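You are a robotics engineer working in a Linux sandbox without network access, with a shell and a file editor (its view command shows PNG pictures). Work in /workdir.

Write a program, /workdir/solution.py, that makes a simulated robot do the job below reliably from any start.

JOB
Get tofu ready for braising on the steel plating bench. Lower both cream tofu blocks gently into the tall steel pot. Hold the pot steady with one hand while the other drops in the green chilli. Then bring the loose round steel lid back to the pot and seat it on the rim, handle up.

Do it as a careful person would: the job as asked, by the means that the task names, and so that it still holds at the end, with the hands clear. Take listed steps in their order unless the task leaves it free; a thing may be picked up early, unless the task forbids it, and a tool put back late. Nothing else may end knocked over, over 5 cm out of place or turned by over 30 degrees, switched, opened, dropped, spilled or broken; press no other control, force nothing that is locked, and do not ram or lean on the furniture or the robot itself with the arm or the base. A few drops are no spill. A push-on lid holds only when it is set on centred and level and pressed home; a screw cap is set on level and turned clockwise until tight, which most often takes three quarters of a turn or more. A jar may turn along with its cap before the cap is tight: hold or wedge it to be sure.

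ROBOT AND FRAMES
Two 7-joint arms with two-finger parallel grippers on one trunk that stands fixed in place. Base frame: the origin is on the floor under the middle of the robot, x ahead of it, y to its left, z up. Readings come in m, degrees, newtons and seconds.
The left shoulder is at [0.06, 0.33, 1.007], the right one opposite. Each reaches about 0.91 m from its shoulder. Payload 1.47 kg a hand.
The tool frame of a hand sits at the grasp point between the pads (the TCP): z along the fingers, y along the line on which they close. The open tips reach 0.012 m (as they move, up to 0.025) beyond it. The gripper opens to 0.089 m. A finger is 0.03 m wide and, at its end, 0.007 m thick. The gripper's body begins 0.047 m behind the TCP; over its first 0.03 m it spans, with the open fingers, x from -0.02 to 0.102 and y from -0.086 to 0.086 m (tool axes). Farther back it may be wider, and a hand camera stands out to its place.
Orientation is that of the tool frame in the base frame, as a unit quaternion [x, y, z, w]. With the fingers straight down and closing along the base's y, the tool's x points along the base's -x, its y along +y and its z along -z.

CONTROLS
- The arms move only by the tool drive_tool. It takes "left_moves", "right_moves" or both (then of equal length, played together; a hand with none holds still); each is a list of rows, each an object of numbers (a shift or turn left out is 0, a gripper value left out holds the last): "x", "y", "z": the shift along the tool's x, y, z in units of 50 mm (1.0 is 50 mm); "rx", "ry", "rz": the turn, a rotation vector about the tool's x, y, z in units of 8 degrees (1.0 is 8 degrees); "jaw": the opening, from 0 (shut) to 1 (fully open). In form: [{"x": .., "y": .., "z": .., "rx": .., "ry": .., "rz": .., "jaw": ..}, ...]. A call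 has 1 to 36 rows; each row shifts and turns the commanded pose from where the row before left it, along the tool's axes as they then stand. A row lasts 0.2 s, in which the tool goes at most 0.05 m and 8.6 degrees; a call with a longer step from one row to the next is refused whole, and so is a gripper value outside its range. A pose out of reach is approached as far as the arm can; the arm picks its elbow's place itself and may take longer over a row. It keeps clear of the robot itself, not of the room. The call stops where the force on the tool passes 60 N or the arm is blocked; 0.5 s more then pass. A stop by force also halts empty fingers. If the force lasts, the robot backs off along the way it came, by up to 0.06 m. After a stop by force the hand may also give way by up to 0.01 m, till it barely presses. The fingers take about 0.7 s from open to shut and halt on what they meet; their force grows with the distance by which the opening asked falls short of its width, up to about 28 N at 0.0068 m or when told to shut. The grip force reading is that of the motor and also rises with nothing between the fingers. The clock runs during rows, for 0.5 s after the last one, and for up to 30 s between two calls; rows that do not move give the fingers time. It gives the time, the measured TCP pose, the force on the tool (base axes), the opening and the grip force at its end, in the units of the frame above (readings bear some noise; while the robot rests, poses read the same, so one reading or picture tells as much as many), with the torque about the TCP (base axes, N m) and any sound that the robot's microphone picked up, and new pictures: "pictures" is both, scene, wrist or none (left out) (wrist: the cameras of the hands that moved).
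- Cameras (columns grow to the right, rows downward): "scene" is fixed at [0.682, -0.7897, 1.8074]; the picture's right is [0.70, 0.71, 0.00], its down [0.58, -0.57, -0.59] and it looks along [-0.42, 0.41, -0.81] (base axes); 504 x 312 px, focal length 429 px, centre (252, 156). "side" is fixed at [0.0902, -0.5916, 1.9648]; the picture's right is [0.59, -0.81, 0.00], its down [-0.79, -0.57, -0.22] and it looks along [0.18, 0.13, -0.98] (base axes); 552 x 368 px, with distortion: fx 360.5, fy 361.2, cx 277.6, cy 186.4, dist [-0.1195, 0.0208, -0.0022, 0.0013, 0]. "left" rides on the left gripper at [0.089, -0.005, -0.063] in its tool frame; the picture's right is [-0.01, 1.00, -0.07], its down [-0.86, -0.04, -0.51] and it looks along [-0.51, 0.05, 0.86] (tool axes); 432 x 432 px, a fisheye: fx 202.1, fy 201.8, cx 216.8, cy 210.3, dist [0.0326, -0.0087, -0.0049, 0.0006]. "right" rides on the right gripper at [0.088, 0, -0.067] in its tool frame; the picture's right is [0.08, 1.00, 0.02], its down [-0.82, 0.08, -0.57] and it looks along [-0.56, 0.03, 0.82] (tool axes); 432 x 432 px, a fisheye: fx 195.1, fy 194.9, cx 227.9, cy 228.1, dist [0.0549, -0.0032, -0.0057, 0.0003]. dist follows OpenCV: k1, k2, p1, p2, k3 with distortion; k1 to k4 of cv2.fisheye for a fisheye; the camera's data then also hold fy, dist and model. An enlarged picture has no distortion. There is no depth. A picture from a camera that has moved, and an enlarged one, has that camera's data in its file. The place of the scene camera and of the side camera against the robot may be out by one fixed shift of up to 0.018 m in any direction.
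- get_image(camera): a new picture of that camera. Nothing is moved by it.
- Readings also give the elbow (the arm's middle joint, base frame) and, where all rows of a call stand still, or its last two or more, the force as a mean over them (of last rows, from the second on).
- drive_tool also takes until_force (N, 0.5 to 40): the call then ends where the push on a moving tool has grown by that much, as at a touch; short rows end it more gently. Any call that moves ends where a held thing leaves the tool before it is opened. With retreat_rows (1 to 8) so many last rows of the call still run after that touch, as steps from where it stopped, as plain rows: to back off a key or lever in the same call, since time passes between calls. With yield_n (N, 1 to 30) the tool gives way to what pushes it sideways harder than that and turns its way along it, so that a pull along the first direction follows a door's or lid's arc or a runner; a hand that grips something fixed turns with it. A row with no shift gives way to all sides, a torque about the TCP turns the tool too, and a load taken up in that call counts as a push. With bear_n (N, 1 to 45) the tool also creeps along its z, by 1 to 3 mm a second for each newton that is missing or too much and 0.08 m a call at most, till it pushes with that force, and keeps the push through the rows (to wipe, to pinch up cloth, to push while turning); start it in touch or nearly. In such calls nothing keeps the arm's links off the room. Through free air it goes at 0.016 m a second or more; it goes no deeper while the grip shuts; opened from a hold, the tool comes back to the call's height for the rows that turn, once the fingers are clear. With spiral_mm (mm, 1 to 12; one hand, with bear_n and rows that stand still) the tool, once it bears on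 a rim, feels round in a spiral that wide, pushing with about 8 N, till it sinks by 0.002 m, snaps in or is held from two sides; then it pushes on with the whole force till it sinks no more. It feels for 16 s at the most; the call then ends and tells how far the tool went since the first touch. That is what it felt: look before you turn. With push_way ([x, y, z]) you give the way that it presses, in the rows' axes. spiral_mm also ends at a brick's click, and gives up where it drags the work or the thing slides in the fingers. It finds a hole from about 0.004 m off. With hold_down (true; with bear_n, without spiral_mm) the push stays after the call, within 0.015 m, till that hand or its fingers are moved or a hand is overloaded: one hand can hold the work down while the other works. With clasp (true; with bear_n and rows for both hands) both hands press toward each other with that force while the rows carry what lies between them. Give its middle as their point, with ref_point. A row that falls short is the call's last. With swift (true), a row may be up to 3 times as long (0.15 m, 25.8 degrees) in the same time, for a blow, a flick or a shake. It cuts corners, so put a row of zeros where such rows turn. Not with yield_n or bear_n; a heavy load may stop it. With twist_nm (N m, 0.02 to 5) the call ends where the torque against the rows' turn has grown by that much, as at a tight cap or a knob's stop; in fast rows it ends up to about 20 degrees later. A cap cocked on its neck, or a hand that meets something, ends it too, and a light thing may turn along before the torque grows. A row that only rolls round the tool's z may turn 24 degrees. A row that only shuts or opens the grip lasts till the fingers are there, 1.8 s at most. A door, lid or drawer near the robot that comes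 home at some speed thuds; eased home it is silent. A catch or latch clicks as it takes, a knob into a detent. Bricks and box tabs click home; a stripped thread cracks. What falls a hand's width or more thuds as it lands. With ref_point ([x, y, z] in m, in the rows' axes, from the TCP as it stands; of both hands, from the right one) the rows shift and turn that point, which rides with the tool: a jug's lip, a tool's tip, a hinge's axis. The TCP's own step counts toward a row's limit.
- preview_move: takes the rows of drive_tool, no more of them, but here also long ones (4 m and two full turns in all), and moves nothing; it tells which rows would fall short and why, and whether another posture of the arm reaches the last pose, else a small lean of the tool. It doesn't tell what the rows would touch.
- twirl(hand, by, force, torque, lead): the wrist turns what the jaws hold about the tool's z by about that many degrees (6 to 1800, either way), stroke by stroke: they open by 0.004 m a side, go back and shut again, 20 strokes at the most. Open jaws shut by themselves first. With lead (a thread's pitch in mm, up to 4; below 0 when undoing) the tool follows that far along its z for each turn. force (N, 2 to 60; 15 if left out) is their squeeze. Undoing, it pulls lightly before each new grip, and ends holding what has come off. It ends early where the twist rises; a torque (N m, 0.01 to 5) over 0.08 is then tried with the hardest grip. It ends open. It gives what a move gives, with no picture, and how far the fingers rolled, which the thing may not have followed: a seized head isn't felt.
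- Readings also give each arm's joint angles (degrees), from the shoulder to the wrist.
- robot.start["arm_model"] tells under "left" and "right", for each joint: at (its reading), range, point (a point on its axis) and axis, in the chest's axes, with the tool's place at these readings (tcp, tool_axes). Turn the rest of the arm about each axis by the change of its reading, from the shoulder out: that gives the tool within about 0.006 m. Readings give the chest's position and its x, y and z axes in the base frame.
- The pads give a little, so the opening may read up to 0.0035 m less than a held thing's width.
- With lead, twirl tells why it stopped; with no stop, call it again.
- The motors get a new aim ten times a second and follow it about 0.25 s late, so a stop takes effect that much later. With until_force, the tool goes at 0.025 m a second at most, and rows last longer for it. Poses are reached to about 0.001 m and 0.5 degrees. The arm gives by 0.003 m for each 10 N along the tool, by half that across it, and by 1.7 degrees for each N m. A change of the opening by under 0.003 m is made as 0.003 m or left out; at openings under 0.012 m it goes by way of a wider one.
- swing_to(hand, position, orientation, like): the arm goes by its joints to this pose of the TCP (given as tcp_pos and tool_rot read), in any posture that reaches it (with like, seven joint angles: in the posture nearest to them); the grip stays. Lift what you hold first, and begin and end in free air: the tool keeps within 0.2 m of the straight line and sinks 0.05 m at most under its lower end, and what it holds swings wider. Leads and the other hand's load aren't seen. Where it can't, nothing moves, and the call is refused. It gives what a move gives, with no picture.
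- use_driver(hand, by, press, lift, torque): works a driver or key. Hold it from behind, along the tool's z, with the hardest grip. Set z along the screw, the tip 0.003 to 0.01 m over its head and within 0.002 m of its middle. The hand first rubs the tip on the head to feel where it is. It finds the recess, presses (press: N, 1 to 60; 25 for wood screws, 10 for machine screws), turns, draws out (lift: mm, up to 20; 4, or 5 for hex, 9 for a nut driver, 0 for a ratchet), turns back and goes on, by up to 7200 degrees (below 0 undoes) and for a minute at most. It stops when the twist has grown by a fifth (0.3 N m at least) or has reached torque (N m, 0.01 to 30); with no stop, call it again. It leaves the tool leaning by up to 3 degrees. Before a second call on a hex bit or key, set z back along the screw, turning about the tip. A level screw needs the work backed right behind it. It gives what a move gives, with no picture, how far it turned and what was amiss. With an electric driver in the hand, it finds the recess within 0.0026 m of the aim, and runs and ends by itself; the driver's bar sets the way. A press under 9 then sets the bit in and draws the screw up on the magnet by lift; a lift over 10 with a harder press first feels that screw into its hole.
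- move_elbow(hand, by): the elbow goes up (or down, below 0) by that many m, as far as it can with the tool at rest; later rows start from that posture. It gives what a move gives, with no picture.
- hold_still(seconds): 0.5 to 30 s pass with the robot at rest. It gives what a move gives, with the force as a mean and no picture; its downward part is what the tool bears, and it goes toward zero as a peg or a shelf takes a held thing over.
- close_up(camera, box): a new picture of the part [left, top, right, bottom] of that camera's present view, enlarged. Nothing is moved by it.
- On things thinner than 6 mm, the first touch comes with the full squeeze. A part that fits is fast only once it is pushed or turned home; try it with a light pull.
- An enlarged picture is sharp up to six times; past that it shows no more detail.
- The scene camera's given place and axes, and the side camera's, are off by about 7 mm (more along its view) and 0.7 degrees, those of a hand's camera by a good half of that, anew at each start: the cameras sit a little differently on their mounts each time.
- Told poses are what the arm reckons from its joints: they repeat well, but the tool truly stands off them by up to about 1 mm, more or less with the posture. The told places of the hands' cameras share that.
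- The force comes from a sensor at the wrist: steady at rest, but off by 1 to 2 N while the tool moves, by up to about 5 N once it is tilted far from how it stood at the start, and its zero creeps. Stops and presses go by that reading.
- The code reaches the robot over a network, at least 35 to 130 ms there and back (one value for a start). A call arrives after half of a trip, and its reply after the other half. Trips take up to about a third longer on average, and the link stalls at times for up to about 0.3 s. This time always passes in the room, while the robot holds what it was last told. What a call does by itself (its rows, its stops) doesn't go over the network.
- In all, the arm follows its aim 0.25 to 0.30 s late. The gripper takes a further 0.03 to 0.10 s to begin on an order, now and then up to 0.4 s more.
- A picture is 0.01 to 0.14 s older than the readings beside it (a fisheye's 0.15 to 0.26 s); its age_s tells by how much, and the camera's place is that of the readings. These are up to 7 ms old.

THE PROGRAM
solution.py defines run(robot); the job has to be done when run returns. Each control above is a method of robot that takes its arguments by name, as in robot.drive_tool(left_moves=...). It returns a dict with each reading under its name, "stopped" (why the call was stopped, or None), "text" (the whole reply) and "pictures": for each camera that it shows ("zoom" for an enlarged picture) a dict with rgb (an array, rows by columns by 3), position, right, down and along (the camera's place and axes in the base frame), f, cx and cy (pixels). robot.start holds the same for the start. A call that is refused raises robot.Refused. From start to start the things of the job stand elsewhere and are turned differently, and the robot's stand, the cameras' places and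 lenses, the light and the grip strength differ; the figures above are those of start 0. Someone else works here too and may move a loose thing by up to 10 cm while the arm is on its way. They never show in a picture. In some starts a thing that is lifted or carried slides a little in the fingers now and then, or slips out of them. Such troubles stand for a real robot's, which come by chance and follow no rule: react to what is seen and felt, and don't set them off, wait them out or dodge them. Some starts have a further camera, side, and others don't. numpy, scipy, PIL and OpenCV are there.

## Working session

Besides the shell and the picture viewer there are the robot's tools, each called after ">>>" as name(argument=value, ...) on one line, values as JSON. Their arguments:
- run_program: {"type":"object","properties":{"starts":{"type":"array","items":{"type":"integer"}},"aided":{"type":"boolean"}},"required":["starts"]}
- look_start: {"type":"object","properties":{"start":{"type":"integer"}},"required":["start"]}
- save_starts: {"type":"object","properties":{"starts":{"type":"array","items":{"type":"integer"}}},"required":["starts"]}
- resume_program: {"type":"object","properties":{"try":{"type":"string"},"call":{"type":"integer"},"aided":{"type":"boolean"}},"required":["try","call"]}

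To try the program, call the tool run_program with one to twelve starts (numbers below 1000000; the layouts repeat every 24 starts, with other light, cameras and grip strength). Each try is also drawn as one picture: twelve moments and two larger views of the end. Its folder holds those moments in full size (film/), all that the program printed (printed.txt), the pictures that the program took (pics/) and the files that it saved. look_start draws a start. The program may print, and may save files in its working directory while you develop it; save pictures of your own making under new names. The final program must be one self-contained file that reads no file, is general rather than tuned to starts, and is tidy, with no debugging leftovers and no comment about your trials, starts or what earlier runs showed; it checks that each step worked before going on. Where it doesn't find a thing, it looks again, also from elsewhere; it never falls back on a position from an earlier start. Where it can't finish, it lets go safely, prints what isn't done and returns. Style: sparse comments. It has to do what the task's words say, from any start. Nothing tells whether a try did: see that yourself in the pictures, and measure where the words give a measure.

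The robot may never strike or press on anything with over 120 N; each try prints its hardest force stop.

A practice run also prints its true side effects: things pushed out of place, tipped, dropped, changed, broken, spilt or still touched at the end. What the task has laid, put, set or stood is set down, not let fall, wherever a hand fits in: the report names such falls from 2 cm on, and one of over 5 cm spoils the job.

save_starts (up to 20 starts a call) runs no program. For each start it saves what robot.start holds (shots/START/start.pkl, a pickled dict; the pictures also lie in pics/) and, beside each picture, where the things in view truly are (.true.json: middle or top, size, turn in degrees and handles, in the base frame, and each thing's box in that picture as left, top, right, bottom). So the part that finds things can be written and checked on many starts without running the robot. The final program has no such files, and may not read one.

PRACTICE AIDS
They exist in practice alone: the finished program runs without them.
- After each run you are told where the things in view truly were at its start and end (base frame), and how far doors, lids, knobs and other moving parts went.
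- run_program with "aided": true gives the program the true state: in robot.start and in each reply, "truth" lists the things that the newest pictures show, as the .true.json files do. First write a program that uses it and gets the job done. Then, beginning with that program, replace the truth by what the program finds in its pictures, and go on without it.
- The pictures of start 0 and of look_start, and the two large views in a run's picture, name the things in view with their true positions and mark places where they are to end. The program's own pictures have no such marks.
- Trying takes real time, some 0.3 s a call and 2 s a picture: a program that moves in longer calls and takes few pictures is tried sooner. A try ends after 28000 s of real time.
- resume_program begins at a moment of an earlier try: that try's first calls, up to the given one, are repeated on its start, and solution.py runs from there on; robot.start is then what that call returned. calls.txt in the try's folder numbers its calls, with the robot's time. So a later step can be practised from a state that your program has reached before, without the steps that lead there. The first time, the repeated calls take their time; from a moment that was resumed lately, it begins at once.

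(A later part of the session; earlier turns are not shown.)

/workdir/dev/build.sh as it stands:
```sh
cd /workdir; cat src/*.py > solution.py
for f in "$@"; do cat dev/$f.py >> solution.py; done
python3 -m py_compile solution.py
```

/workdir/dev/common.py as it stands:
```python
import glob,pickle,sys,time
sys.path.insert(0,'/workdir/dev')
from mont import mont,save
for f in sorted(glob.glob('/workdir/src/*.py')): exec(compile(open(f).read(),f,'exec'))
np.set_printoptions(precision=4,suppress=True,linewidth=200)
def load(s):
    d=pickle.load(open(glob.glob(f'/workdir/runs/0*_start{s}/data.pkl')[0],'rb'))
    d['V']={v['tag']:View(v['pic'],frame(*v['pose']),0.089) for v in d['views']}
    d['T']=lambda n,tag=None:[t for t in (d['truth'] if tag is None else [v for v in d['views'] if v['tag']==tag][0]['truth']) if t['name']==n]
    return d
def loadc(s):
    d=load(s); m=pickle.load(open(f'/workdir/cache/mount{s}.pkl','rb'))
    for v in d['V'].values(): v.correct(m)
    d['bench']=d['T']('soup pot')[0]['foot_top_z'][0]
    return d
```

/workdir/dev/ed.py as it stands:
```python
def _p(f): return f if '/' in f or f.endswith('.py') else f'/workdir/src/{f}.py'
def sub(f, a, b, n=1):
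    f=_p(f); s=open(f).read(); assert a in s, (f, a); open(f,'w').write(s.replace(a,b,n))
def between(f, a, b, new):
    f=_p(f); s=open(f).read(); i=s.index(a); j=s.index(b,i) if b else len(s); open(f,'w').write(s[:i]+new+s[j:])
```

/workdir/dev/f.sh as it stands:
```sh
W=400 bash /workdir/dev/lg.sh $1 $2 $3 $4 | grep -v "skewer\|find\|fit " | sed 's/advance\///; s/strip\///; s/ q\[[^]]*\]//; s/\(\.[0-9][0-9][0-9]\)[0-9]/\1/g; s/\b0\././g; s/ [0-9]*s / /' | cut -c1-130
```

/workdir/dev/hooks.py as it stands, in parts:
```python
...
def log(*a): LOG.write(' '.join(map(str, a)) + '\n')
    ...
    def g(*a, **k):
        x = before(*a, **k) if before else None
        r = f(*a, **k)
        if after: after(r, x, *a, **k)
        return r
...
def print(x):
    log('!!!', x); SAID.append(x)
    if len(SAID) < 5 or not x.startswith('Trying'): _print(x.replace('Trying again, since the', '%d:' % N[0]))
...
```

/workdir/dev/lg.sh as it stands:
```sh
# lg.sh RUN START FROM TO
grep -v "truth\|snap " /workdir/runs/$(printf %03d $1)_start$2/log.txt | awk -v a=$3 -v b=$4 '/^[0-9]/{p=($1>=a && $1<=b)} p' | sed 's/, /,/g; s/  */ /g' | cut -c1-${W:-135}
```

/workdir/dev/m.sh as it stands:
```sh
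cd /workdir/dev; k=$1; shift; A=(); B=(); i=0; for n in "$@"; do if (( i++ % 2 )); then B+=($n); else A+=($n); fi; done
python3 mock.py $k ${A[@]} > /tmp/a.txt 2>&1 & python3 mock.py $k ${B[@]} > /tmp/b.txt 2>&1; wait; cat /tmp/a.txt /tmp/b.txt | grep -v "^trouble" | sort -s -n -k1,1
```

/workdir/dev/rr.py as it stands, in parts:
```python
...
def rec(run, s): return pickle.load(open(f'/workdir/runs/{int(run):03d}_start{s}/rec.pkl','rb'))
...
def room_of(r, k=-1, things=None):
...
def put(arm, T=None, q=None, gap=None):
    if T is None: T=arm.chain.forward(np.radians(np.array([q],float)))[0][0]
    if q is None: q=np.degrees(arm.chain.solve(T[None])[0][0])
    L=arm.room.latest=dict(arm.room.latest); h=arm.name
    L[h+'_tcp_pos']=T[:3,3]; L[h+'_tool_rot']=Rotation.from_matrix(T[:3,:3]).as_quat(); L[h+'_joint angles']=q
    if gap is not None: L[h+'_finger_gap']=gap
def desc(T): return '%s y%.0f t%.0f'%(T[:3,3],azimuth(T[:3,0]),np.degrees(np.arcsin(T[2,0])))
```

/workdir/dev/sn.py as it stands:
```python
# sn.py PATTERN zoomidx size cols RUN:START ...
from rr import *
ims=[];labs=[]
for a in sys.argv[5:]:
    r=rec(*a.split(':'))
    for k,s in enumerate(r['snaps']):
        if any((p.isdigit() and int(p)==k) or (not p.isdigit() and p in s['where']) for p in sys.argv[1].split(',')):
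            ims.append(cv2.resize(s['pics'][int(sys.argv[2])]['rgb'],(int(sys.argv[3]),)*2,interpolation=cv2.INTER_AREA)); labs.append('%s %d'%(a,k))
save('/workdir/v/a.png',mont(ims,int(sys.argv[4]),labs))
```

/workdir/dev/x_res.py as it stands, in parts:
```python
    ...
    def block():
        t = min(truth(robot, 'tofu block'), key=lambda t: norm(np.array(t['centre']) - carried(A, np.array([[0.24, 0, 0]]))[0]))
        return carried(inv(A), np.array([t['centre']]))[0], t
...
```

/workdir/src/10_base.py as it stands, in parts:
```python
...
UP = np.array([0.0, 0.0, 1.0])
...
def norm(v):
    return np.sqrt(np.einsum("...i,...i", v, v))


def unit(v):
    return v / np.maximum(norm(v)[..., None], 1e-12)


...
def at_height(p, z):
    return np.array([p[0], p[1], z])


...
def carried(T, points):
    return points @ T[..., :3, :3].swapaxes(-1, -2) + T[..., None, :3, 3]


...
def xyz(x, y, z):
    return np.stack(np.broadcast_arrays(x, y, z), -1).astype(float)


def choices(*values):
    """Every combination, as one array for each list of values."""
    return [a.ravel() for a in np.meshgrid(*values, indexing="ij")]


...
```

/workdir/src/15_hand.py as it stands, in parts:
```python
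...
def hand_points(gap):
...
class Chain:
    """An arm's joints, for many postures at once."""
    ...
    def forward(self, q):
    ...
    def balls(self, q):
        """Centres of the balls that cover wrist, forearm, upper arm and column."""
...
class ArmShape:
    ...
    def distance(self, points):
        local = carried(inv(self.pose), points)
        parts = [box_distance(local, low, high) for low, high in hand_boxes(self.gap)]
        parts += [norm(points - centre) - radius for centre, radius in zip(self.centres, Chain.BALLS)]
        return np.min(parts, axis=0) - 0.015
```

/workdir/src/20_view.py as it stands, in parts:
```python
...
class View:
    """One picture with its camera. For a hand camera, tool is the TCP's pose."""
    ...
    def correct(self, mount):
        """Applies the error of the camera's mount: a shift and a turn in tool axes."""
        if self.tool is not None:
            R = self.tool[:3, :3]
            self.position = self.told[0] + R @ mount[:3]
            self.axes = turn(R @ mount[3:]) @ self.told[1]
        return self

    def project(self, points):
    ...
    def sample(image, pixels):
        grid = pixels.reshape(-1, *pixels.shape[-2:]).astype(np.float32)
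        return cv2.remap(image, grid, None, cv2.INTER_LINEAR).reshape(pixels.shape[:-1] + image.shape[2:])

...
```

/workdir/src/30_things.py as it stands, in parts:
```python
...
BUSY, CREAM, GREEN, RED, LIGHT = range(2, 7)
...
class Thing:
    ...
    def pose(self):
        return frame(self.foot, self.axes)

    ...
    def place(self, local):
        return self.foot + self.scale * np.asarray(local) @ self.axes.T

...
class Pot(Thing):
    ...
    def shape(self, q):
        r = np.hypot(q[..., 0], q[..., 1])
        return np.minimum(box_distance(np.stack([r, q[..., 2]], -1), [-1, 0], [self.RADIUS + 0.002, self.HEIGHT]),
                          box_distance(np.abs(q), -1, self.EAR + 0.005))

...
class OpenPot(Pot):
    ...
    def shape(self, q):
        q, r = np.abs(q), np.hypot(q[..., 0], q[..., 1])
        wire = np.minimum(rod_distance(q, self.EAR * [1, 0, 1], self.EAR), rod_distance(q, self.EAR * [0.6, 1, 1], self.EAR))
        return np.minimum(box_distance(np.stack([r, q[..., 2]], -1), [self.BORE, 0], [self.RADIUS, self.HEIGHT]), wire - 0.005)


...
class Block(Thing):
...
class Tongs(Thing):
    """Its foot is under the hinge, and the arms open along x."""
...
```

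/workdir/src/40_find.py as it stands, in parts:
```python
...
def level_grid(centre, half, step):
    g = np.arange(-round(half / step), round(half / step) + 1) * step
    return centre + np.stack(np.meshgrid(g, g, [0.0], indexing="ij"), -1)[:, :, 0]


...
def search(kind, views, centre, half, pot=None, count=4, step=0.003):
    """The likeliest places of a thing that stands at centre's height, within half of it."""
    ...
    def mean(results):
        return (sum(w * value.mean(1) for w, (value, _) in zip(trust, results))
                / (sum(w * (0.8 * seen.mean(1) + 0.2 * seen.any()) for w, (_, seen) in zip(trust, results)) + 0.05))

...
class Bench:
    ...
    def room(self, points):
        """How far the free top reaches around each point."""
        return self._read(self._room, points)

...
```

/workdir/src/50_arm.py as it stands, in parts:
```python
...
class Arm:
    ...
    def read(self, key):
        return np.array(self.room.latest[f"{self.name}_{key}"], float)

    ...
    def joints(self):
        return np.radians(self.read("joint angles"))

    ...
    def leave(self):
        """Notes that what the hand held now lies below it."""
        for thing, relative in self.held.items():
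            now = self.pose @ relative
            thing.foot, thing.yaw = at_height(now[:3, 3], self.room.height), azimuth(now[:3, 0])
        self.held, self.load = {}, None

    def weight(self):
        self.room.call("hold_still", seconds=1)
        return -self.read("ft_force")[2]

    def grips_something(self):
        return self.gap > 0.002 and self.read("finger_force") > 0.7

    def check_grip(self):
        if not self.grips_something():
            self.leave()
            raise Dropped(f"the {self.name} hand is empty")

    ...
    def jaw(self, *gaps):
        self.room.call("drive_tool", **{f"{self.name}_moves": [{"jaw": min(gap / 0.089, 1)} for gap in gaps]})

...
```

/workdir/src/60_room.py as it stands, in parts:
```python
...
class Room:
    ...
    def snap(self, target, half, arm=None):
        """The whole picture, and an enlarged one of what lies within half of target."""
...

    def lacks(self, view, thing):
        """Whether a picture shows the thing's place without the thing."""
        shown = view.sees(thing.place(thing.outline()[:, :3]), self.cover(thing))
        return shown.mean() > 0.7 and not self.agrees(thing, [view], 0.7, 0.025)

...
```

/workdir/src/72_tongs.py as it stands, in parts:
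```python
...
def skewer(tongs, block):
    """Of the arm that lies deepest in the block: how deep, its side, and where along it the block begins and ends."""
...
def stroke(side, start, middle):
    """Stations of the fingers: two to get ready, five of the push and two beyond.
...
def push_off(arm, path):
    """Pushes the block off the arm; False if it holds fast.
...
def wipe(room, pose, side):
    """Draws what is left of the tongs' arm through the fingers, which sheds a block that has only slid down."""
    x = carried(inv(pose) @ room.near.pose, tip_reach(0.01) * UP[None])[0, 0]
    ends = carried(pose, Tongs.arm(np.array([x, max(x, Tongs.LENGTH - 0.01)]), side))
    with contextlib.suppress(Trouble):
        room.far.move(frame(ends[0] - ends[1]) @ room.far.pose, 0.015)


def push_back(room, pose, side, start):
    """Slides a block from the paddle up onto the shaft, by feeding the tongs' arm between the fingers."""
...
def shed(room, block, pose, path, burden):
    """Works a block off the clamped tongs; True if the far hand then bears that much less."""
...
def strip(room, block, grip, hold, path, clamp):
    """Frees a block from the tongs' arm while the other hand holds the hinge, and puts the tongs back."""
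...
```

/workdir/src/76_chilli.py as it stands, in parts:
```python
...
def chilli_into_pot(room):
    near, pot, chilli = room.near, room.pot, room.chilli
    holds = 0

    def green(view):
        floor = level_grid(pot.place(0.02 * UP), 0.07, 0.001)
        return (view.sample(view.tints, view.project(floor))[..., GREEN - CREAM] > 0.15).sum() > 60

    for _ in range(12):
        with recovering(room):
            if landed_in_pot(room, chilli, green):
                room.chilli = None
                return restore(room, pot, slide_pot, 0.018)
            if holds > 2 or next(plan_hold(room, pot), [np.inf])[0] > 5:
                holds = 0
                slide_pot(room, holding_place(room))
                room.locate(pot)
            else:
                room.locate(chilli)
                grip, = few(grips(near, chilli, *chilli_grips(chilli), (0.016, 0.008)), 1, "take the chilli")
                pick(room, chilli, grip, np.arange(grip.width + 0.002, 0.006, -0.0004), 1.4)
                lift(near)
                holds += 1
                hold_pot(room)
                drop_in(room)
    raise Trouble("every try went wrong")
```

View /workdir/runs/114_start132/strip.png

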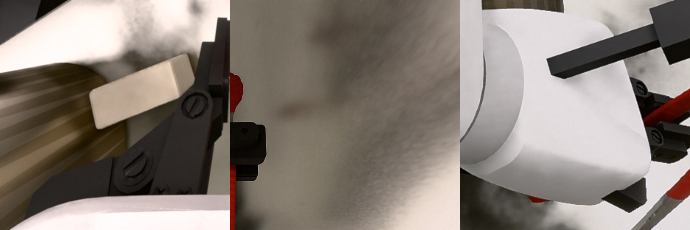

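```bash
cd /workdir; cat > dev/e_.py <<'E'
from ed import *
between('72_tongs', "def shed(", "def strip(", '''def shed(room, block, pose, path, burden):
    """Works a block off the clamped tongs; False if it stays on. burden is what both hands bear with it."""
    near, far = room.near, room.far
    _, side, entry, end = skewer(room.tongs, block)
    clamped, slide = inv(far.pose) @ pose, max(end - Tongs.PADDLE, 0)
    near.leave()
    block.foot = at_height(path[6, :3, 3] + 0.06 * unit((path[-1] - path[1])[:3, 3]), room.height)
    near.jaw(0.010)
    if entry >= Tongs.SHAFT:
        return push_off(near, path)
    burden -= near.weight()
    if slide > 0.012:
        push_back(room, pose, side, path[0])
        entry -= slide
    push_off(near, path)
    wipe(room, pose, side)
    for corner in entry + 0.005, entry - 0.02:
        if abs(far.weight() - burden) < Block.WEIGHT / 2:
            push_off(near, far.pose @ clamped @ stroke(side, 0.26, corner))
    return far.weight() < burden - Block.WEIGHT / 2


''')
E
cd dev; python3 e_.py; cd ..; grep -n "snap 3[7-9]\|snap 4[0-2]" runs/103_start168/log.txt; bash dev/f.sh 103 168 282 296 | cut -c1-170; cd dev; python3 sn.py 39,40 1 432 2 103:168
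```

```text
332:   snap 37 pick
356:   snap 38 hold_pot/locate/inspect/look
360:   snap 39 hold_pot
371:   snap 40 landed_in_pot/locate/inspect/look
374:   snap 41 landed_in_pot
377:   snap 42 restore/locate/inspect/look
284 hold_pot/feel/move l[.396,-.334,.972] F[.2,-.8,.2] g30.5/.0 
285 hold_pot/jaw l[.395,-.334,.970] F[-1.1,1.7,.3] g8.9/28.2 
286 drop_in/travel r[.361,-.469,1.051] F[-.2,-.2,.0] g12.7/.3 
!!! Trying again,since the right hand is empty.
287 recovering/clear_hands/withdraw/jaw l[.395,-.334,.971] F[.3,-.8,.1] g45.1/.1 
288 recovering/clear_hands/withdraw/move l[.398,-.292,1.013] F[.4,-.5,.2] g45.1/.0 
289 recovering/clear_hands/withdraw/park/travel l[.331,.331,1.243] F[.4,-.6,.5] g45.1/.1 
290 landed_in_pot/locate/inspect/look/travel r[.323,-.487,1.172] F[-.1,-.2,.1] g12.7/.9 
```

View /workdir/v/a.png

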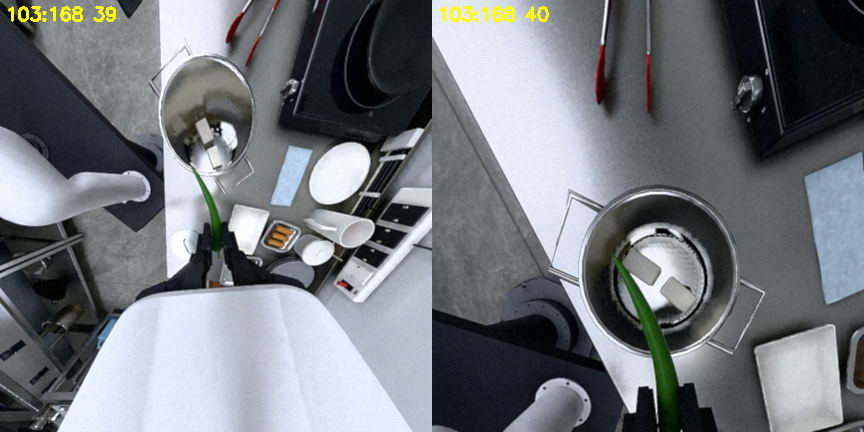

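```bash
cd /workdir; sed -n 1,100p src/40_find.py; grep -n "class View" -A92 src/20_view.py | grep -n "def \|tints" 
```

```text
# ---------------------------------------------------------------- finding things

def level_grid(centre, half, step):
    g = np.arange(-round(half / step), round(half / step) + 1) * step
    return centre + np.stack(np.meshgrid(g, g, [0.0], indexing="ij"), -1)[:, :, 0]


def seen_from_above(views, grid, pot):
    layers, seen = 0, 0
    for view in views:
        more, weight = view.from_above(grid, pot)
        layers, seen = layers + more * weight[..., None], seen + weight
    return (layers / (seen[..., None] + 0.1)).astype(np.float32), seen


def search(kind, views, centre, half, pot=None, count=4, step=0.003):
    """The likeliest places of a thing that stands at centre's height, within half of it."""
    parts, patches = kind.parts(), kind.patches()
    marks = np.vstack(parts + [points for _, _, points in patches])
    reach = int(norm(marks[:, :2]).max() / step) + 2
    grid = level_grid(centre, half + reach * step, step)
    fields = {z: cv2.GaussianBlur(seen_from_above(views, grid + z * UP, pot)[0], (0, 0), 0.6)
              for z in np.unique(marks[:, 2].round(3))}

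    def response(points, weights, yaw):
        cells = np.round(points[:, :3] @ turn(np.radians(yaw) * UP).T / step).astype(int) + reach
        total = 0
        for z, field in fields.items():
            level = points[:, 2].round(3) == z
            kernel = np.zeros((2 * reach + 1, 2 * reach + 1, weights.shape[1]), np.float32)
            np.add.at(kernel, (cells[level, 0], cells[level, 1]), weights[level])
            total += sum(cv2.filter2D(field[..., k], -1, kernel[..., k]) for k in np.flatnonzero(kernel.any((0, 1))))
        return total

    tints = [np.tile(np.eye(6)[layer] * w / len(points), (len(points), 1)) for layer, w, points in patches]
    best, best_yaw = np.full(grid.shape[:2], -9.0), np.zeros(grid.shape[:2])
    for yaw in np.arange(0, kind.PERIOD, kind.TURN_STEP):
        edges = [response(part, heading(2 * (azimuth(part[:, 3:]) + yaw)) / len(part), yaw) for part in parts]
        score = (np.mean(edges, axis=0) + np.min(edges, axis=0)) / 2
        if patches:
            score += response(marks[sum(map(len, parts)):], np.vstack(tints), yaw)
        best_yaw[score > best] = yaw
        best = np.maximum(best, score)
    peak = best == ndimage.maximum_filter(best, round(0.05 / step))
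    i, j = np.nonzero(peak & (np.abs(grid - centre).max(-1) <= half))
    order = np.argsort(-best[i, j])[:count]
    return [replace(kind, foot=grid[i[k], j[k]], yaw=best_yaw[i[k], j[k]]) for k in order]


def likeness(kind, poses, views, pot=None, power=1.0):
    """How well the pictures bear out each pose (x, y, z, yaw, scale) of a thing."""
    R = turn(np.radians(poses[:, 3:4]) * UP).transpose(0, 2, 1)

    def placed(marks):
        return poses[:, None, :3] + poses[:, 4, None, None] * (marks[:, :3] @ R)

    def mean(results):
        return (sum(w * value.mean(1) for w, (value, _) in zip(trust, results))
                / (sum(w * (0.8 * seen.mean(1) + 0.2 * seen.any()) for w, (_, seen) in zip(trust, results)) + 0.05))

    def patch(view, layer, points):
        pixels = view.project(points)
        seen = view.sees(points, pot, pixels)
        if layer == BUSY:
            total = view.sample(view.tensor, pixels)[..., ::2].sum(-1) / view.grain
            return seen * total / (total + 8), seen
        return seen * view.sample(view.tints, pixels)[..., layer - CREAM], seen

    trust = [min(view.f[0] / norm(view.position - poses[0, :3]) / 400, 2)**2 for view in views]
    parts = []
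    for part in kind.parts():
        points, tangents = placed(part), part[:, 3:] @ R
        parts.append(mean([view.edges(points, tangents, power, pot) for view in views]))
    score = (np.mean(parts, axis=0) + np.min(parts, axis=0)) / 2
    for layer, weight, marks in kind.patches():
        points = placed(marks)
        score = score + weight * mean([patch(view, layer, points) for view in views])
    return score


def fit(thing, views, pot=None, shift=0.003, rise=0.0, grow=0.0):
    """The thing moved to where it suits the pictures best, and how well it does."""
    rng = np.random.default_rng(0)
    pose, spread = np.r_[thing.foot, thing.yaw, thing.scale], np.array([shift, shift, rise, thing.TURN_STEP / 2, grow])
    for power in np.linspace(1.0, 0.7, 8):
        poses = pose + spread * rng.standard_normal((60, 5))
        poses[0] = pose
        best = poses[np.argsort(-likeness(thing, poses, views, pot, power))[:10]]
        spread = 0.3 * spread + 0.7 * np.sqrt(((best - pose)**2).mean(0))
        pose = best.mean(0)
    return replace(thing, foot=pose[:3], yaw=pose[3], scale=pose[4]), likeness(thing, pose[None], views, pot)[0]


def find(thing, views, centre, half, pot=None, count=3, rise=0.0):
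    """Fitted candidates with their scores, the best first, one for each place."""
    step = 0.002 if half < 0.2 else 0.004 if isinstance(thing, Tongs) else 0.003
    found = [fit(guess, views, pot, rise=rise) for kind in thing.kinds()
             for guess in search(kind, views, centre, half, pot, count, step)]
    kept = []
4:13-    def __init__(self, picture, tool=None, gap=0.089, load=None):
18:27-        self.tints = self._tints()
20:29-    def _tints(self):
32:41-    def correct(self, mount):
40:49-    def project(self, points):
58:67-    def bearings(self, pixels):
68:77-    def sample(image, pixels):
72:81-    def sees(self, points, pot=None, pixels=None):
76:85-    def edges(self, points, tangents, power=1.0, pot=None):
86:95-    def from_above(self, grid, pot=None):
87:96-        """For a level grid of points: the edges' way (two layers), their strength, the tints, and what is seen."""
92:101-        def form(u, v):
```

```bash
cd /workdir; python3 - <<'E'
import re,glob,numpy as np
E=[]
for f in sorted(glob.glob('runs/0[89]*/log.txt')+glob.glob('runs/103*/log.txt')):
    L=open(f).read().splitlines(); seq=[]; on=False
    idx=[i for i,l in enumerate(L) if 'hold_pot' in l and l[0]!=' ']
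    for l in L:
        m=re.search(r' g([\d.]+)/([\d.]+)',l)
        if m and ('pick/travel' in l or 'pick/move' in l): E.append(float(m.group(2)))
    if not idx: continue
    i=idx[0]
    while 'squeeze' not in L[i]: i-=1
    for l in L[i-2:]:
        m=re.search(r' r\[.* g([\d.]+)/([\d.]+)',l)
        if 'let_go' in l or '!!!' in l: break
        if m: seq.append(m.group(1)+'/'+m.group(2) if 'squeeze' in l else m.group(2))
    print(f[5:-8].replace('start',''),*seq)
E=np.array(E); print(len(E),[(v,int((E==v).sum())) for v in np.unique(E)])
E
```

```text
089_147 17.9/0.1 17.7/0.9 17.7/2.2 1.8 2.0 1.4 2.0
089_152 13.7/0.6 13.7/1.3 13.3/2.0 2.1 2.0 2.3 2.5
089_157 14.0/0.3 14.0/0.4 14.0/1.6 1.4 1.1 0.8 1.7
089_160 18.0/0.0 18.0/0.7 18.0/1.7 1.6 1.7 1.8 1.9
089_162 17.6/0.1 17.6/0.1 17.6/2.0 1.9 2.1 1.8 1.5
090_151 14.0/0.0 13.6/1.3 13.6/1.6 1.7 1.9 1.9
090_155 0.0 0.0 27.8
103_168 13.7/1.3 13.7/0.5 13.7/1.5 2.1 0.4 0.3
103_185 17.1/0.3 17.1/0.0 17.1/1.7 1.4 1.3 1.6 1.8
103_187 16.5/0.0 15.9/0.2 15.9/1.8 2.0 1.9 1.7 2.1
103_190 17.2/0.0 16.8/1.3 16.8/2.1 1.8 1.4 1.8 1.7
103_191 14.0/1.0 13.5/1.3 13.5/3.2 2.0 2.9 2.3 2.1
364 [(np.float64(0.0), 164), (np.float64(0.1), 175), (np.float64(0.2), 25)]
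```

```bash
cd /workdir; cat dev/rr.py; cat > dev/e_.py <<'E'
from ed import *
sub('50_arm', "        if not self.grips_something():\n            self.leave()", "        if not self.grips_something() and not (self.room.chilli in self.held and self.room.chilli_in_hand()):\n            self.leave()")
sub('60_room', "    def lacks(", '''    def chilli_in_hand(self):
        """Whether green shows between the fingers, where a grip too slack to be felt may still hold the chilli."""
        x, z = choices(np.arange(-0.01, 0.011, 0.002), np.arange(0, 0.021, 0.002))
        wide, _ = self.snap(self.near.pose[:3, 3], 0.05)
        return wide.green(carried(self.near.pose, xyz(x, 0, z))).mean() > 0.3

    def lacks(''')
sub('20_view', "    def sees(", '''    def green(self, points):
        return self.sample(self.tints, self.project(points))[..., GREEN - CREAM] > 0.15

    def sees(''')
between('76_chilli', "        floor = level_grid", "    for _ in range(12)", "        return view.green(level_grid(pot.place(0.02 * UP), 0.07, 0.001)).sum() > 60\n\n")
E
cd dev; python3 e_.py; cd ..; bash dev/build.sh; cd dev; cat > t_g.py <<'E'
from rr import *
x, z = choices(np.arange(-0.01, 0.011, 0.002), np.arange(0, 0.021, 0.002))
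for a in '103:168 103:185 103:187 103:190 89:147 89:152 89:157 89:160 89:162 90:151'.split():
    r=rec(*a.split(':')); out=[]
    ks=[k for k,s in enumerate(r['snaps']) if 'hold_pot' in s['where']]
    for k in range(ks[0]-2,ks[-1]+3):
        s=r['snaps'][k]; v=View(s['pics'][0],s['tool'],s['gap'],s['load']).correct(s['mount'])
        out.append('%s %.2f'%(s['where'][:4],v.green(carried(s['tool'],xyz(x,0,z))).mean()))
    print(a,*out)
E
python3 t_g.py
```

```text
"""load a run's rec.pkl"""
import os; os.environ['OMP_NUM_THREADS']=os.environ['OPENBLAS_NUM_THREADS']='1'
import common, glob
from common import *
np.set_printoptions(precision=3, suppress=True, linewidth=200)
class Fake:
    class Refused(Exception): pass
    def __init__(s, start): s.start=start
def rec(run, s): return pickle.load(open(f'/workdir/runs/{int(run):03d}_start{s}/rec.pkl','rb'))
def views_of(r, k, mount=None):
    sn=r['snaps'][k]
    return [View(p, sn['tool'], sn['gap'], sn['load']).correct(r['snaps'][-1]['mount'] if mount is None else mount) for p in sn['pics']]
def room_of(r, k=-1, things=None):
    sn=r['snaps'][k]; room=Room(Fake(r['start'])); room.height=sn['height']; room.mount=sn['mount']
    for name, v in things or sn['things']:
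        t=getattr(common,name)(**v)
        if name=='Block': room.blocks.append(t)
        else: setattr(room,name.lower(),t)
    if 'bench' in r: room.bench=Bench.__new__(Bench); vars(room.bench).update(r['bench'])
    if room.pot: room.near,room.far=sorted((room.near,room.far),key=lambda a:norm(a.chain.shoulder-room.pot.foot))
    put(room.near, sn['tool']); put(room.far, room.far.rest); room.near.load=sn['load']
    return room
def put(arm, T=None, q=None, gap=None):
    if T is None: T=arm.chain.forward(np.radians(np.array([q],float)))[0][0]
    if q is None: q=np.degrees(arm.chain.solve(T[None])[0][0])
    L=arm.room.latest=dict(arm.room.latest); h=arm.name
    L[h+'_tcp_pos']=T[:3,3]; L[h+'_tool_rot']=Rotation.from_matrix(T[:3,:3]).as_quat(); L[h+'_joint angles']=q
    if gap is not None: L[h+'_finger_gap']=gap
def desc(T): return '%s y%.0f t%.0f'%(T[:3,3],azimuth(T[:3,0]),np.degrees(np.arcsin(T[2,0])))
103:168 loca 0.00 pick 0.00 hold 1.00 hold 1.00 land 1.00 land 1.00
103:185 loca 0.00 pick 0.03 hold 1.00 hold 1.00 land 0.00 land 0.00
103:187 loca 0.00 pick 1.00 hold 1.00 hold 1.00 land 0.00 land 0.00
103:190 loca 0.00 pick 0.22 hold 1.00 hold 1.00 land 0.00 land 0.00
89:147 loca 0.00 pick 0.20 hold 1.00 hold 1.00 land 0.00 land 0.00
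89:152 loca 0.00 pick 0.21 hold 0.98 hold 0.99 land 0.00 land 0.00
89:157 loca 0.00 pick 0.21 hold 1.00 hold 1.00 land 0.00 land 0.00
89:160 loca 0.00 pick 0.00 hold 1.00 hold 1.00 land 0.00 land 0.00
89:162 loca 0.00 pick 0.00 hold 1.00 hold 0.99 land 0.00 land 0.00
90:151 loca 0.00 pick 0.28 hold 1.00 hold 1.00 loca 0.00 pick 0.00 hold 0.62 hold 0.62 land 0.00 land 0.00
```

```bash
cd /workdir; grep -n -B4 -A3 "blocked" runs/103_start180/log.txt runs/090_start151/log.txt | cut -d/ -f3- | cut -c1-260; grep -n "class ArmShape" -A28 src/15_hand.py; grep -n "BALLS" -B1 -A8 src/15_hand.py | sed -n 1,60p
```

```text
log.txt-237-146 325s advance/strip/lift/move r[0.6965, -0.3413, 0.9045] F[-0.6, -0.2, -2.7] g4.0/19.8 q[-143, -38, 130, 90, 35, 56, -25] 
log.txt-238-147 333s advance/strip/travel r[0.4625, -0.4434, 1.0409] F[-0.6, -0.4, -1.8] g4.0/20.2 q[-149, -61, 91, 64, 25, 135, 130] 
log.txt-239-148 336s advance/strip/travel r[0.3989, -0.4511, 1.0009] F[-0.7, -0.5, -2.2] g4.0/20.2 q[-160, -68, 85, 83, 43, 151, 155] 
log.txt-240-149 338s advance/strip/move r[0.3984, -0.4508, 0.9666] F[-0.6, -0.3, -2.2] g4.0/20.1 q[-158, -71, 86, 86, 45, 148, 154] 
log.txt:241:150 343s advance/strip/travel l[0.4582, -0.2184, 1.1974] F[-0.1, -1.3, -3.2] g54.8/0.0 q[30, 12, 21, 85, 28, 43, -96] the arm was blocked (arm near the other arm)
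log.txt:242:!!! Trying again, since stopped in row 22 (left hand): the arm was blocked (arm near the other arm); the commanded pose is now the measured one.
log.txt-243-151 344s recovering/clear_hands/withdraw/jaw l[0.4599, -0.2155, 1.2027] F[0.6, 0.2, 0.3] g44.8/0.1 q[29, 11, 20, 85, 28, 43, -96] 
log.txt-244-152 346s recovering/clear_hands/withdraw/move l[0.4513, -0.1709, 1.2417] F[0.5, 0.1, 0.3] g44.8/0.1 q[26, 4, 19, 87, 32, 50, -98] 
log.txt-245-153 349s recovering/clear_hands/withdraw/park/swing l[0.3296, 0.3308, 1.2469] F[0.3, -0.1, -0.3] g44.8/0.1 q[0, -28, 0, 95, 0, 112, 9] 
--
log.txt-252-   snap 29 hold_pot
log.txt-253-   fit pot [ 0.3343 -0.4949  0.8268] y122 =0.55 d [-0.  -0.2  0. ] s1.000
log.txt-254-202 381s hold_pot/feel/move l[0.2671, -0.3871, 0.9777] F[-1.7, 0.0, 0.0] g30.0/0.1 q[45, 40, 45, 98, 46, -20, 33] 
log.txt-255-203 383s hold_pot/jaw l[0.2671, -0.3875, 0.977] F[-1.7, 0.2, -1.0] g8.8/22.7 q[45, 40, 44, 98, 46, -20, 33] 
log.txt:256:204 391s drop_in/travel r[0.3122, -0.5482, 1.3662] F[0.5, 0.7, 0.1] g13.6/1.9 q[-54, -15, 13, 66, -4, 112, 23] the arm was blocked (arm near the other arm)
log.txt:257:!!! Trying again, since stopped in row 22 (left hand): the arm was blocked (arm near the other arm); the commanded pose is now the measured one.
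log.txt-258-205 393s recovering/clear_hands/withdraw/jaw l[0.267, -0.3872, 0.9761] F[-1.9, -0.5, -0.1] g45.2/0.0 q[44, 40, 46, 98, 45, -21, 33] 
log.txt-259-206 394s recovering/clear_hands/withdraw/move l[0.2571, -0.3343, 1.005] F[-1.8, -0.5, -0.1] g45.2/0.0 q[30, 32, 57, 112, 43, -23, 37] 
log.txt-260-207 401s recovering/clear_hands/withdraw/park/travel l[0.3296, 0.3294, 1.2481] F[-0.8, 0.3, -0.2] g45.2/0.0 q[39, -31, -20, 94, -12, 115, 26] 
125:class ArmShape:
126-    """An arm as an obstacle for the other one, with the margin that the robot keeps."""
127-    pose: np.ndarray
128-    gap: float
129-    centres: np.ndarray
130-
131-    def distance(self, points):
132-        local = carried(inv(self.pose), points)
133-        parts = [box_distance(local, low, high) for low, high in hand_boxes(self.gap)]
134-        parts += [norm(points - centre) - radius for centre, radius in zip(self.centres, Chain.BALLS)]
135-        return np.min(parts, axis=0) - 0.015
136-
45-    STRETCH = 0.649
46:    BALLS = np.array([0.045] * 3 + [0.05] * 2 + [0.055] * 6 + [0.07] * 7)
47-
48-    def __init__(self, start, hand):
49-        model = start["arm_model"][hand]
50-        chest, axes = np.array(start["chest position"]), np.array(start["chest axes"])
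51-        self.at, (self.low, self.high) = np.radians(model["at"]), np.radians(model["range"]).T
52-        self.points, self.axes = chest + np.array(model["point"]) @ axes, unit(np.array(model["axis"]) @ axes)
53-        self.tool = frame(chest + np.array(model["tcp"]) @ axes, turn(rotvec((np.array(model["tool_axes"]) @ axes).T)))
54-        self.shoulder = self.points[0]
--
133-        parts = [box_distance(local, low, high) for low, high in hand_boxes(self.gap)]
134:        parts += [norm(points - centre) - radius for centre, radius in zip(self.centres, Chain.BALLS)]
135-        return np.min(parts, axis=0) - 0.015
136-
```

```bash
cd /workdir; sed -n 1,124p src/15_hand.py; cd dev; cat > t_b.py <<'E'
from rr import *
for run,s,qr,ql,mover in [(103,180,[-158,-71,86,86,45,148,154],[30,12,21,85,28,43,-96],'far'),(90,151,[-54,-15,13,66,-4,112,23],[45,40,44,98,46,-20,33],'near')]:
    r=rec(run,s); room=room_of(r); near,far=room.near,room.far
    put(near,q=np.array(qr)+.5*np.sign(qr),gap=.004); put(far,q=np.array(ql)+.5*np.sign(ql),gap=.05)
    for a,b in (near,far),(far,near):
        S=b.shape(); c=a.chain.balls(a.joints[None])[0]
        print(a.name, desc(a.pose),'balls',(1000*(S.distance(c)-Chain.BALLS)).round(), 'hand',(1000*S.distance(carried(a.pose,hand_points(.05))).min()).round())
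    A=getattr(room,mover)
    for name,q,path,q1 in r['follows']:
        pass
E
python3 t_b.py
```

```text
# ---------------------------------------------------------------- the robot's shape

def tip_reach(gap):
    """How far the fingertips stand beyond the TCP at this opening."""
    return np.sqrt(0.055**2 - (gap / 2 - 0.009)**2) - 0.030


def hand_boxes(gap):
    """The hand as boxes in tool axes: pads, fingers, knuckles, body, then camera and fittings."""
    g, tip = gap / 2, tip_reach(gap)
    knuckle = 0.057 + 0.35 * gap
    boxes = []
    for side in (1, -1):
        for x, y, z in [(0.016, (g, g + 0.007), (tip - 0.042, tip)),
                        (0.010, (g, g + 0.015), (tip - 0.056, tip - 0.008)),
                        (0.014, (g, knuckle), (-0.090, tip - 0.050))]:
            y = sorted(side * np.array(y))
            boxes.append(([-x, y[0], z[0]], [x, y[1], z[1]]))
    boxes += [([-0.034, -0.054, -0.160], [0.034, 0.054, -0.048]),
              ([0.072, -0.021, -0.108], [0.113, 0.021, -0.062]),
              ([0.034, -0.008, -0.142], [0.098, 0.008, -0.100]),
              ([-0.059, -0.022, -0.127], [-0.034, 0.022, -0.084]),
              ([-0.042, -0.057, -0.185], [0.042, 0.042, -0.160])]
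    return np.array(boxes)


@functools.lru_cache(maxsize=None)
def hand_points(gap):
    points = []
    for low, high in hand_boxes(gap):
        counts = np.maximum(np.round((high - low) / (0.009 if high[2] > 0 else 0.022)).astype(int) + 1, 2)
        grid = np.stack(choices(*map(np.linspace, low, high, counts)), -1)
        points.append(grid[box_distance(grid, low, high) > -1e-6])
    return np.vstack(points)


def box_distance(points, low, high):
    d = np.maximum(low - points, points - high)
    return norm(np.maximum(d, 0)) + np.minimum(d.max(-1), 0)


class Chain:
    """An arm's joints, for many postures at once."""
    STRETCH = 0.649
    BALLS = np.array([0.045] * 3 + [0.05] * 2 + [0.055] * 6 + [0.07] * 7)

    def __init__(self, start, hand):
        model = start["arm_model"][hand]
        chest, axes = np.array(start["chest position"]), np.array(start["chest axes"])
        self.at, (self.low, self.high) = np.radians(model["at"]), np.radians(model["range"]).T
        self.points, self.axes = chest + np.array(model["point"]) @ axes, unit(np.array(model["axis"]) @ axes)
        self.tool = frame(chest + np.array(model["tcp"]) @ axes, turn(rotvec((np.array(model["tool_axes"]) @ axes).T)))
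        self.shoulder = self.points[0]
        self.outward = np.sign(self.shoulder[1])

    def forward(self, q):
        T, points, axes = np.tile(np.eye(4), (len(q), 1, 1)), [], []
        for point, axis, angle in zip(self.points, self.axes, (q - self.at).T):
            points.append(T[:, :3, :3] @ point + T[:, :3, 3])
            axes.append(T[:, :3, :3] @ axis)
            R = turn(np.outer(angle, axis))
            T = T @ frame(point - R @ point, R)
        return T @ self.tool, np.stack(points, 1), np.stack(axes, 1)

    def improve(self, q, poses, pull=0.0):
        """One step toward the poses; pull draws the elbow up. Also gives the miss before the step."""
        T, points, axes = self.forward(q)
        miss = np.c_[poses[:, :3, 3] - T[:, :3, 3], 0.25 * rotvec(poses[:, :3, :3] @ T[:, :3, :3].swapaxes(1, 2))]
        Jt = np.concatenate([np.cross(axes, T[:, None, :3, 3] - points), 0.25 * axes], axis=2)
        J, drift = Jt.swapaxes(1, 2), (-pull * q * [0, 0, 0.6, 0, 0.1, 0, 0])[..., None]
        step = (drift + Jt @ np.linalg.solve(J @ Jt + 1e-4 * np.eye(6), miss[..., None] - J @ drift))[..., 0]
        return q + step * np.minimum(1, 0.4 / (np.abs(step).max(1, keepdims=True) + 1e-9)), norm(miss)

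    def solve(self, poses):
        """Postures with the elbow up for these poses, and by how much each misses."""
        q = np.tile([0, 0.1, 0, 1.4, 0, 1.3, 0], (len(poses), 1))
        q[:, 0] = np.radians(azimuth(poses[:, :3, 3] - 0.25 * poses[:, :3, 2] - self.shoulder)) * self.axes[0, 2]
        T, _, axes = self.forward(q)
        q[:, 6] = (rotvec(poses[:, :3, :3] @ T[:, :3, :3].swapaxes(1, 2)) * axes[:, 6]).sum(1)
        for i in range(23):
            q, miss = self.improve(q, poses, i < 16)
            q[:, 6] = wrap(q[:, 6], 2 * np.pi)
        return q, miss

    def track(self, q, path):
        """The postures along a path that begins at q, or None if the arm can't follow it."""
        postures = [q[None]]
        for pose in path[:, None]:
            q = postures[-1]
            for _ in range(6):
                q, miss = self.improve(q, pose)
                if miss < 0.001:
                    break
            if miss > 0.001 or (q < self.low + 0.03).any() or (q > self.high - 0.03).any():
                return None
            postures.append(q)
        return np.vstack(postures[1:])

    def strain(self, q, miss):
        """0 for an easy posture, more near a limit, infinite where the arm can't."""
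        slack = np.degrees(np.minimum(q - self.low, self.high - q).min(1))
        spare = self.STRETCH - norm(self.forward(q)[1][:, 5] - self.shoulder)
        cramp = np.clip(np.abs(q[:, 4]) - 1.0, 0, None)
        return np.where(miss < 0.001, tight(slack, 4, 35) / 2 + tight(spare, 0.004, 0.04) / 2 + cramp, np.inf)

    def balls(self, q):
        """Centres of the balls that cover wrist, forearm, upper arm and column."""
        T, points, axes = self.forward(q)
        shoulder, elbow, wrist = points[:, 0], points[:, 3], points[:, 5]
        out = 0.04 * self.outward * axes[:, 5]
        centres = [T[:, :3, 3] - d * T[:, :3, 2] for d in (0.19, 0.23, 0.27)] + [wrist, wrist + out]
        centres += [elbow + t * (wrist - elbow) + side for t in (0.25, 0.5, 0.75) for side in (0, out)]
        centres += [shoulder + t * (elbow - shoulder) for t in (0.33, 0.66, 1)]
        centres += [shoulder + s * 0.03 * axes[:, 1] for s in (1, -1)] + [shoulder - d * UP for d in (0.08, 0.16)]
        return np.stack(centres, 1)


def tight(room, least, ample):
    """A penalty that is 0 with ample room, 2 with the least that will do, and infinite below that."""
    return np.where(room >= least, 2 * np.clip((ample - room) / (ample - least), 0, 1)**2, np.inf)


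@dataclass
right [ 0.4   -0.449  0.967] y119 t57 balls [280. 300. 322. 244. 248.  56.  73. 103. 116. 165. 172. 215. 124.  26. 312. 309. 350. 400.] hand 183.0
left [ 0.45  -0.225  1.192] y-143 t29 balls [174. 211. 248. 204. 213. 381. 388. 311. 319. 250. 258. 461. 447. 440. 503. 451. 482. 497.] hand 26.0
right [ 0.312 -0.55   1.363] y-67 t18 balls [431. 464. 497. 437. 451. 233. 256. 292. 311. 359. 375.  48.  86. 156.  20.  74.  66.  99.] hand 309.0
left [ 0.267 -0.385  0.968] y16 t-10 balls [ 56.  76. 102.  33.  49. 259. 286. 187. 209. 112. 125. 431. 376. 321. 509. 468. 493. 505.] hand 20.0
```

```bash
cd /workdir/dev; cat > t_b.py <<'E'
from rr import *
import re
r=rec(103,180); rows=[]
for f in sorted(glob.glob('../runs/0[4-9]*/log.txt')+glob.glob('../runs/1*/log.txt')):
    L=open(f).read().splitlines()
    if len(L)<150: continue
    try: st=pickle.load(open(f[:-7]+'rec.pkl','rb'))['start']
    except Exception: continue
    C={h[0]:Chain(st,h) for h in ('left','right')}; q={}; best=np.full((2,18),9.)
    for l in L:
        m=re.search(r' ([lr])\[.* g([\d.]+)/.* q\[([^]]*)\]',l)
        if not m: continue
        v=np.array(eval(m.group(3)),float); q[m.group(1)]=np.radians(v+.5*np.sign(v))
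        if len(q)<2 or 'blocked' in l or not any(k in l for k in('strip','hold_pot','drop_in')): continue
        T={h:C[h].forward(q[h][None])[0][0] for h in q}; B={h:C[h].balls(q[h][None])[0] for h in q}
        for a,b in 'lr','rl':
            pts=carried(T[a],hand_points(.02))
            best[0]=np.minimum(best[0],norm(pts[:,None]-B[b]).min(0)-Chain.BALLS-.015)
            best[1]=np.minimum(best[1],(norm(B[a][:,None]-B[b])-Chain.BALLS[:,None]).min(0)-Chain.BALLS-.015)
    rows.append(best)
rows=np.sort(np.array(rows),0); print(len(rows))
print('hand vs ball'); print((1000*rows[:3,0]).round().astype(int)); print('ball vs ball'); print((1000*rows[:3,1]).round().astype(int))
E
python3 t_b.py
```

```text
44
hand vs ball
[[ 69  51  45  51  89  37  75  32  70  43  83  49  44  25  10  44  51  92]
 [ 73  90  84  52  91  42  81  49  86  49  85  50  49  49  15  58  60  96]
 [ 96  95  87  57  95  91 123  60  87  56  95  56  78 138  24  62  68 100]]
ball vs ball
[[ 49  64  74  29  33  71 110 107 121  80  96  46  66  58  29  81  52  77]
 [ 53  64  77  34  65 129 127 108 142  97 108  74  85  81  33  82  62  85]
 [ 58  65  78  45  74 130 161 112 143 100 127  75 102 146  45  86  81 110]]
```

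```bash
cd /workdir; cat > dev/e_.py <<'E'
from ed import *
sub('15_hand', "    centres: np.ndarray\n", "    centres: np.ndarray\n    BALLS = Chain.BALLS + np.repeat([0, 0.025, 0.01], [5, 9, 4])\n")
sub('15_hand', "zip(self.centres, Chain.BALLS)", "zip(self.centres, self.BALLS)")
E
cd dev; python3 e_.py; cd ..; bash dev/build.sh; cp solution.py bak/v115.py; time bash dev/m.sh tcl $(seq 0 23) 2>&1 | cut -c1-220
```

```text
0 <tof 0.2> <tof 0.3> <tof 0.0> lower <pot 0.1> slide[ 0.33 -0.53] y82 <ton 1.0> <ton 1.0> <ton 1.0> FAIL a tofu block is stuck fast on the tongs @['advance:129'] | 33s 1146rows
1 <tof 1.4> sw <tof 0.0> lower <ton 0.7> <ton 0.7> <ton 0.7> FAIL a tofu block is stuck fast on the tongs @['advance:129'] | 19s 899rows
2 <tof 0.2> <tof 0.0> lower <tof 0.4> sw <tof 0.0> lower <chi 0.3> hold_1.0 <lid 0.0> | 11s 707rows
3 <tof 0.2> <tof 0.0> sw <tof 0.1> lower <pot 0.1> slide[ 0.37 -0.37] y124 <ton 0.6> sw <ton 0.6> <ton 0.6> FAIL a tofu block is stuck fast on the tongs @['advance:129'] | 47s 1275rows
4 <tof 0.3> <tof 0.0> sw <tof 0.0> lower <ton 0.2> <tof 0.2> <tof 0.0> <tof 0.0> lower sw <chi 1.0> hold_0.9 <lid 0.1> | 16s 1015rows
5 <tof 0.4> <tof 0.0> lower <ton 0.4> <tof 0.7> <tof 0.1> lower sw <chi 0.0> hold_1.0 <lid 0.2> | 11s 979rows
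6 <tof 0.3> <tof 0.0> sw <tof 0.0> lower <tof 0.3> sw <tof 0.0> lower <chi 0.8> xr sw hold_1.0 xl sw <lid 0.1> | 11s 742rows
7 <tof 0.2> sw <tof 0.1> sw <tof 0.0> lower <tof 0.2> <tof 0.0> lower <chi 0.0> hold_0.9 sw <lid 0.0> | 10s 844rows
8 <tof 0.4> sw <tof 0.0> lower <pot 0.0> slide[ 0.4  -0.45] y122 <ton 0.1> <tof 0.4> <tof 0.1> sw <tof 0.0> lower <pot 0.0> slide[ 0.45 -0.45] y122 <chi 0.0> hold_0.6 sw <lid 0.1> | 20s 1271rows
9 <tof 0.7> <tof 0.0> lower <ton 0.4> nudge <tof 0.7> sw <tof 0.0> lower <chi 0.0> hold_1.5 <lid 0.2> | 9s 741rows
10 <tof 1.4> sw <tof 0.0> lower <ton 0.6> nudge <tof 0.2> <tof 0.0> lower <chi 3.9> hold_0.9 <lid 0.2> | 8s 705rows
11 <tof 1.0> <tof 0.1> <tof 0.1> lower sw <tof 0.8> sw <tof 0.0> lower <chi 0.1> hold_1.0 <lid 0.6> | 15s 855rows
12 <tof 1.1> <tof 0.0> sw <tof 0.0> lower <pot 0.0> slide[ 0.3  -0.51] y132 <ton 0.8> <ton 0.8> <ton 0.8> FAIL a tofu block is stuck fast on the tongs @['advance:129'] | 53s 1107rows
13 <tof 0.4> sw <tof 0.0> lower <ton 0.6> <tof 0.0> <tof 0.0> lower <chi 0.0> hold_1.0 xl sw sw <lid 0.1> | 14s 959rows
14 <tof 0.0> <tof 0.0> <tof 0.0> lower <ton 0.3> <tof 0.0> <tof 0.0> xr xr xr sw <tof 0.0> lower <chi 0.3> hold_0.8 <lid 0.0> | 29s 1133rows
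15 <tof 0.4> sw <tof 0.0> lower sw <tof 0.2> <tof 0.0> lower <chi 0.0> hold_1.0 sw <lid 0.0> sw | 8s 709rows
16 <tof 1.4> <tof 0.1> xr <tof 0.0> lower <pot 0.0> slide[ 0.44 -0.36] y12 <ton 2.5> <tof 0.4> <tof 0.0> lower <pot 0.0> slide[ 0.54 -0.26] y12 <chi 0.7> hold_1.4 <lid 0.3> sw | 23s 1184rows
17 <tof 0.4> sw <tof 0.0> lower <ton 0.1> sw <ton 0.1> <ton 0.1> FAIL a tofu block is stuck fast on the tongs @['advance:129'] | 15s 860rows
18 <tof 0.6> sw <tof 0.0> lower <ton 0.2> nudge <tof 0.2> <tof 0.0> lower <chi 0.3> hold_0.9 <lid 0.0> | 7s 751rows
19 <tof 0.7> sw <tof 0.0> lower sw <ton 0.3> <tof 0.5> <tof 0.0> lower <chi 1.7> hold_0.8 sw <lid 0.0> sw | 12s 947rows
20 <tof 0.4> <tof 0.1> sw <tof 0.0> lower <tof 0.4> sw <tof 0.0> lower <chi 0.0> hold_1.1 <lid 0.0> | 10s 849rows
21 <tof 0.2> xr !UNREACH sw <tof 0.0> lower <tof 0.1> <tof 0.0> lower <pot 0.0> slide[ 0.28 -0.55] y91 <chi 1.1> hold_0.9 <pot 0.1> slide[ 0.15 -0.57] y116 <lid 0.5> | 32s 822rows
22 <tof 1.3> <tof 0.0> sw <tof 0.0> lower <pot 0.0> slide[ 0.43 -0.44] y58 <ton 1.0> !UNREACH <ton 1.0> <ton 1.0> sw FAIL a tofu block is stuck fast on the tongs @['advance:129'] | 22s 1117rows
23 <tof 0.8> sw <tof 0.0> lower <ton 0.4> nudge <tof 0.2> <tof 0.0> lower <chi 0.5> hold_0.9 <lid 0.0> sw | 9s 746rows
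real	4m11.151s
user	7m21.908s
sys	0m5.649s
```

```bash
cd /workdir; grep -n "push_off\|regrip" dev/mock.py | cut -c1-200; bash dev/build.sh hooks
```

```text
(no output)
```

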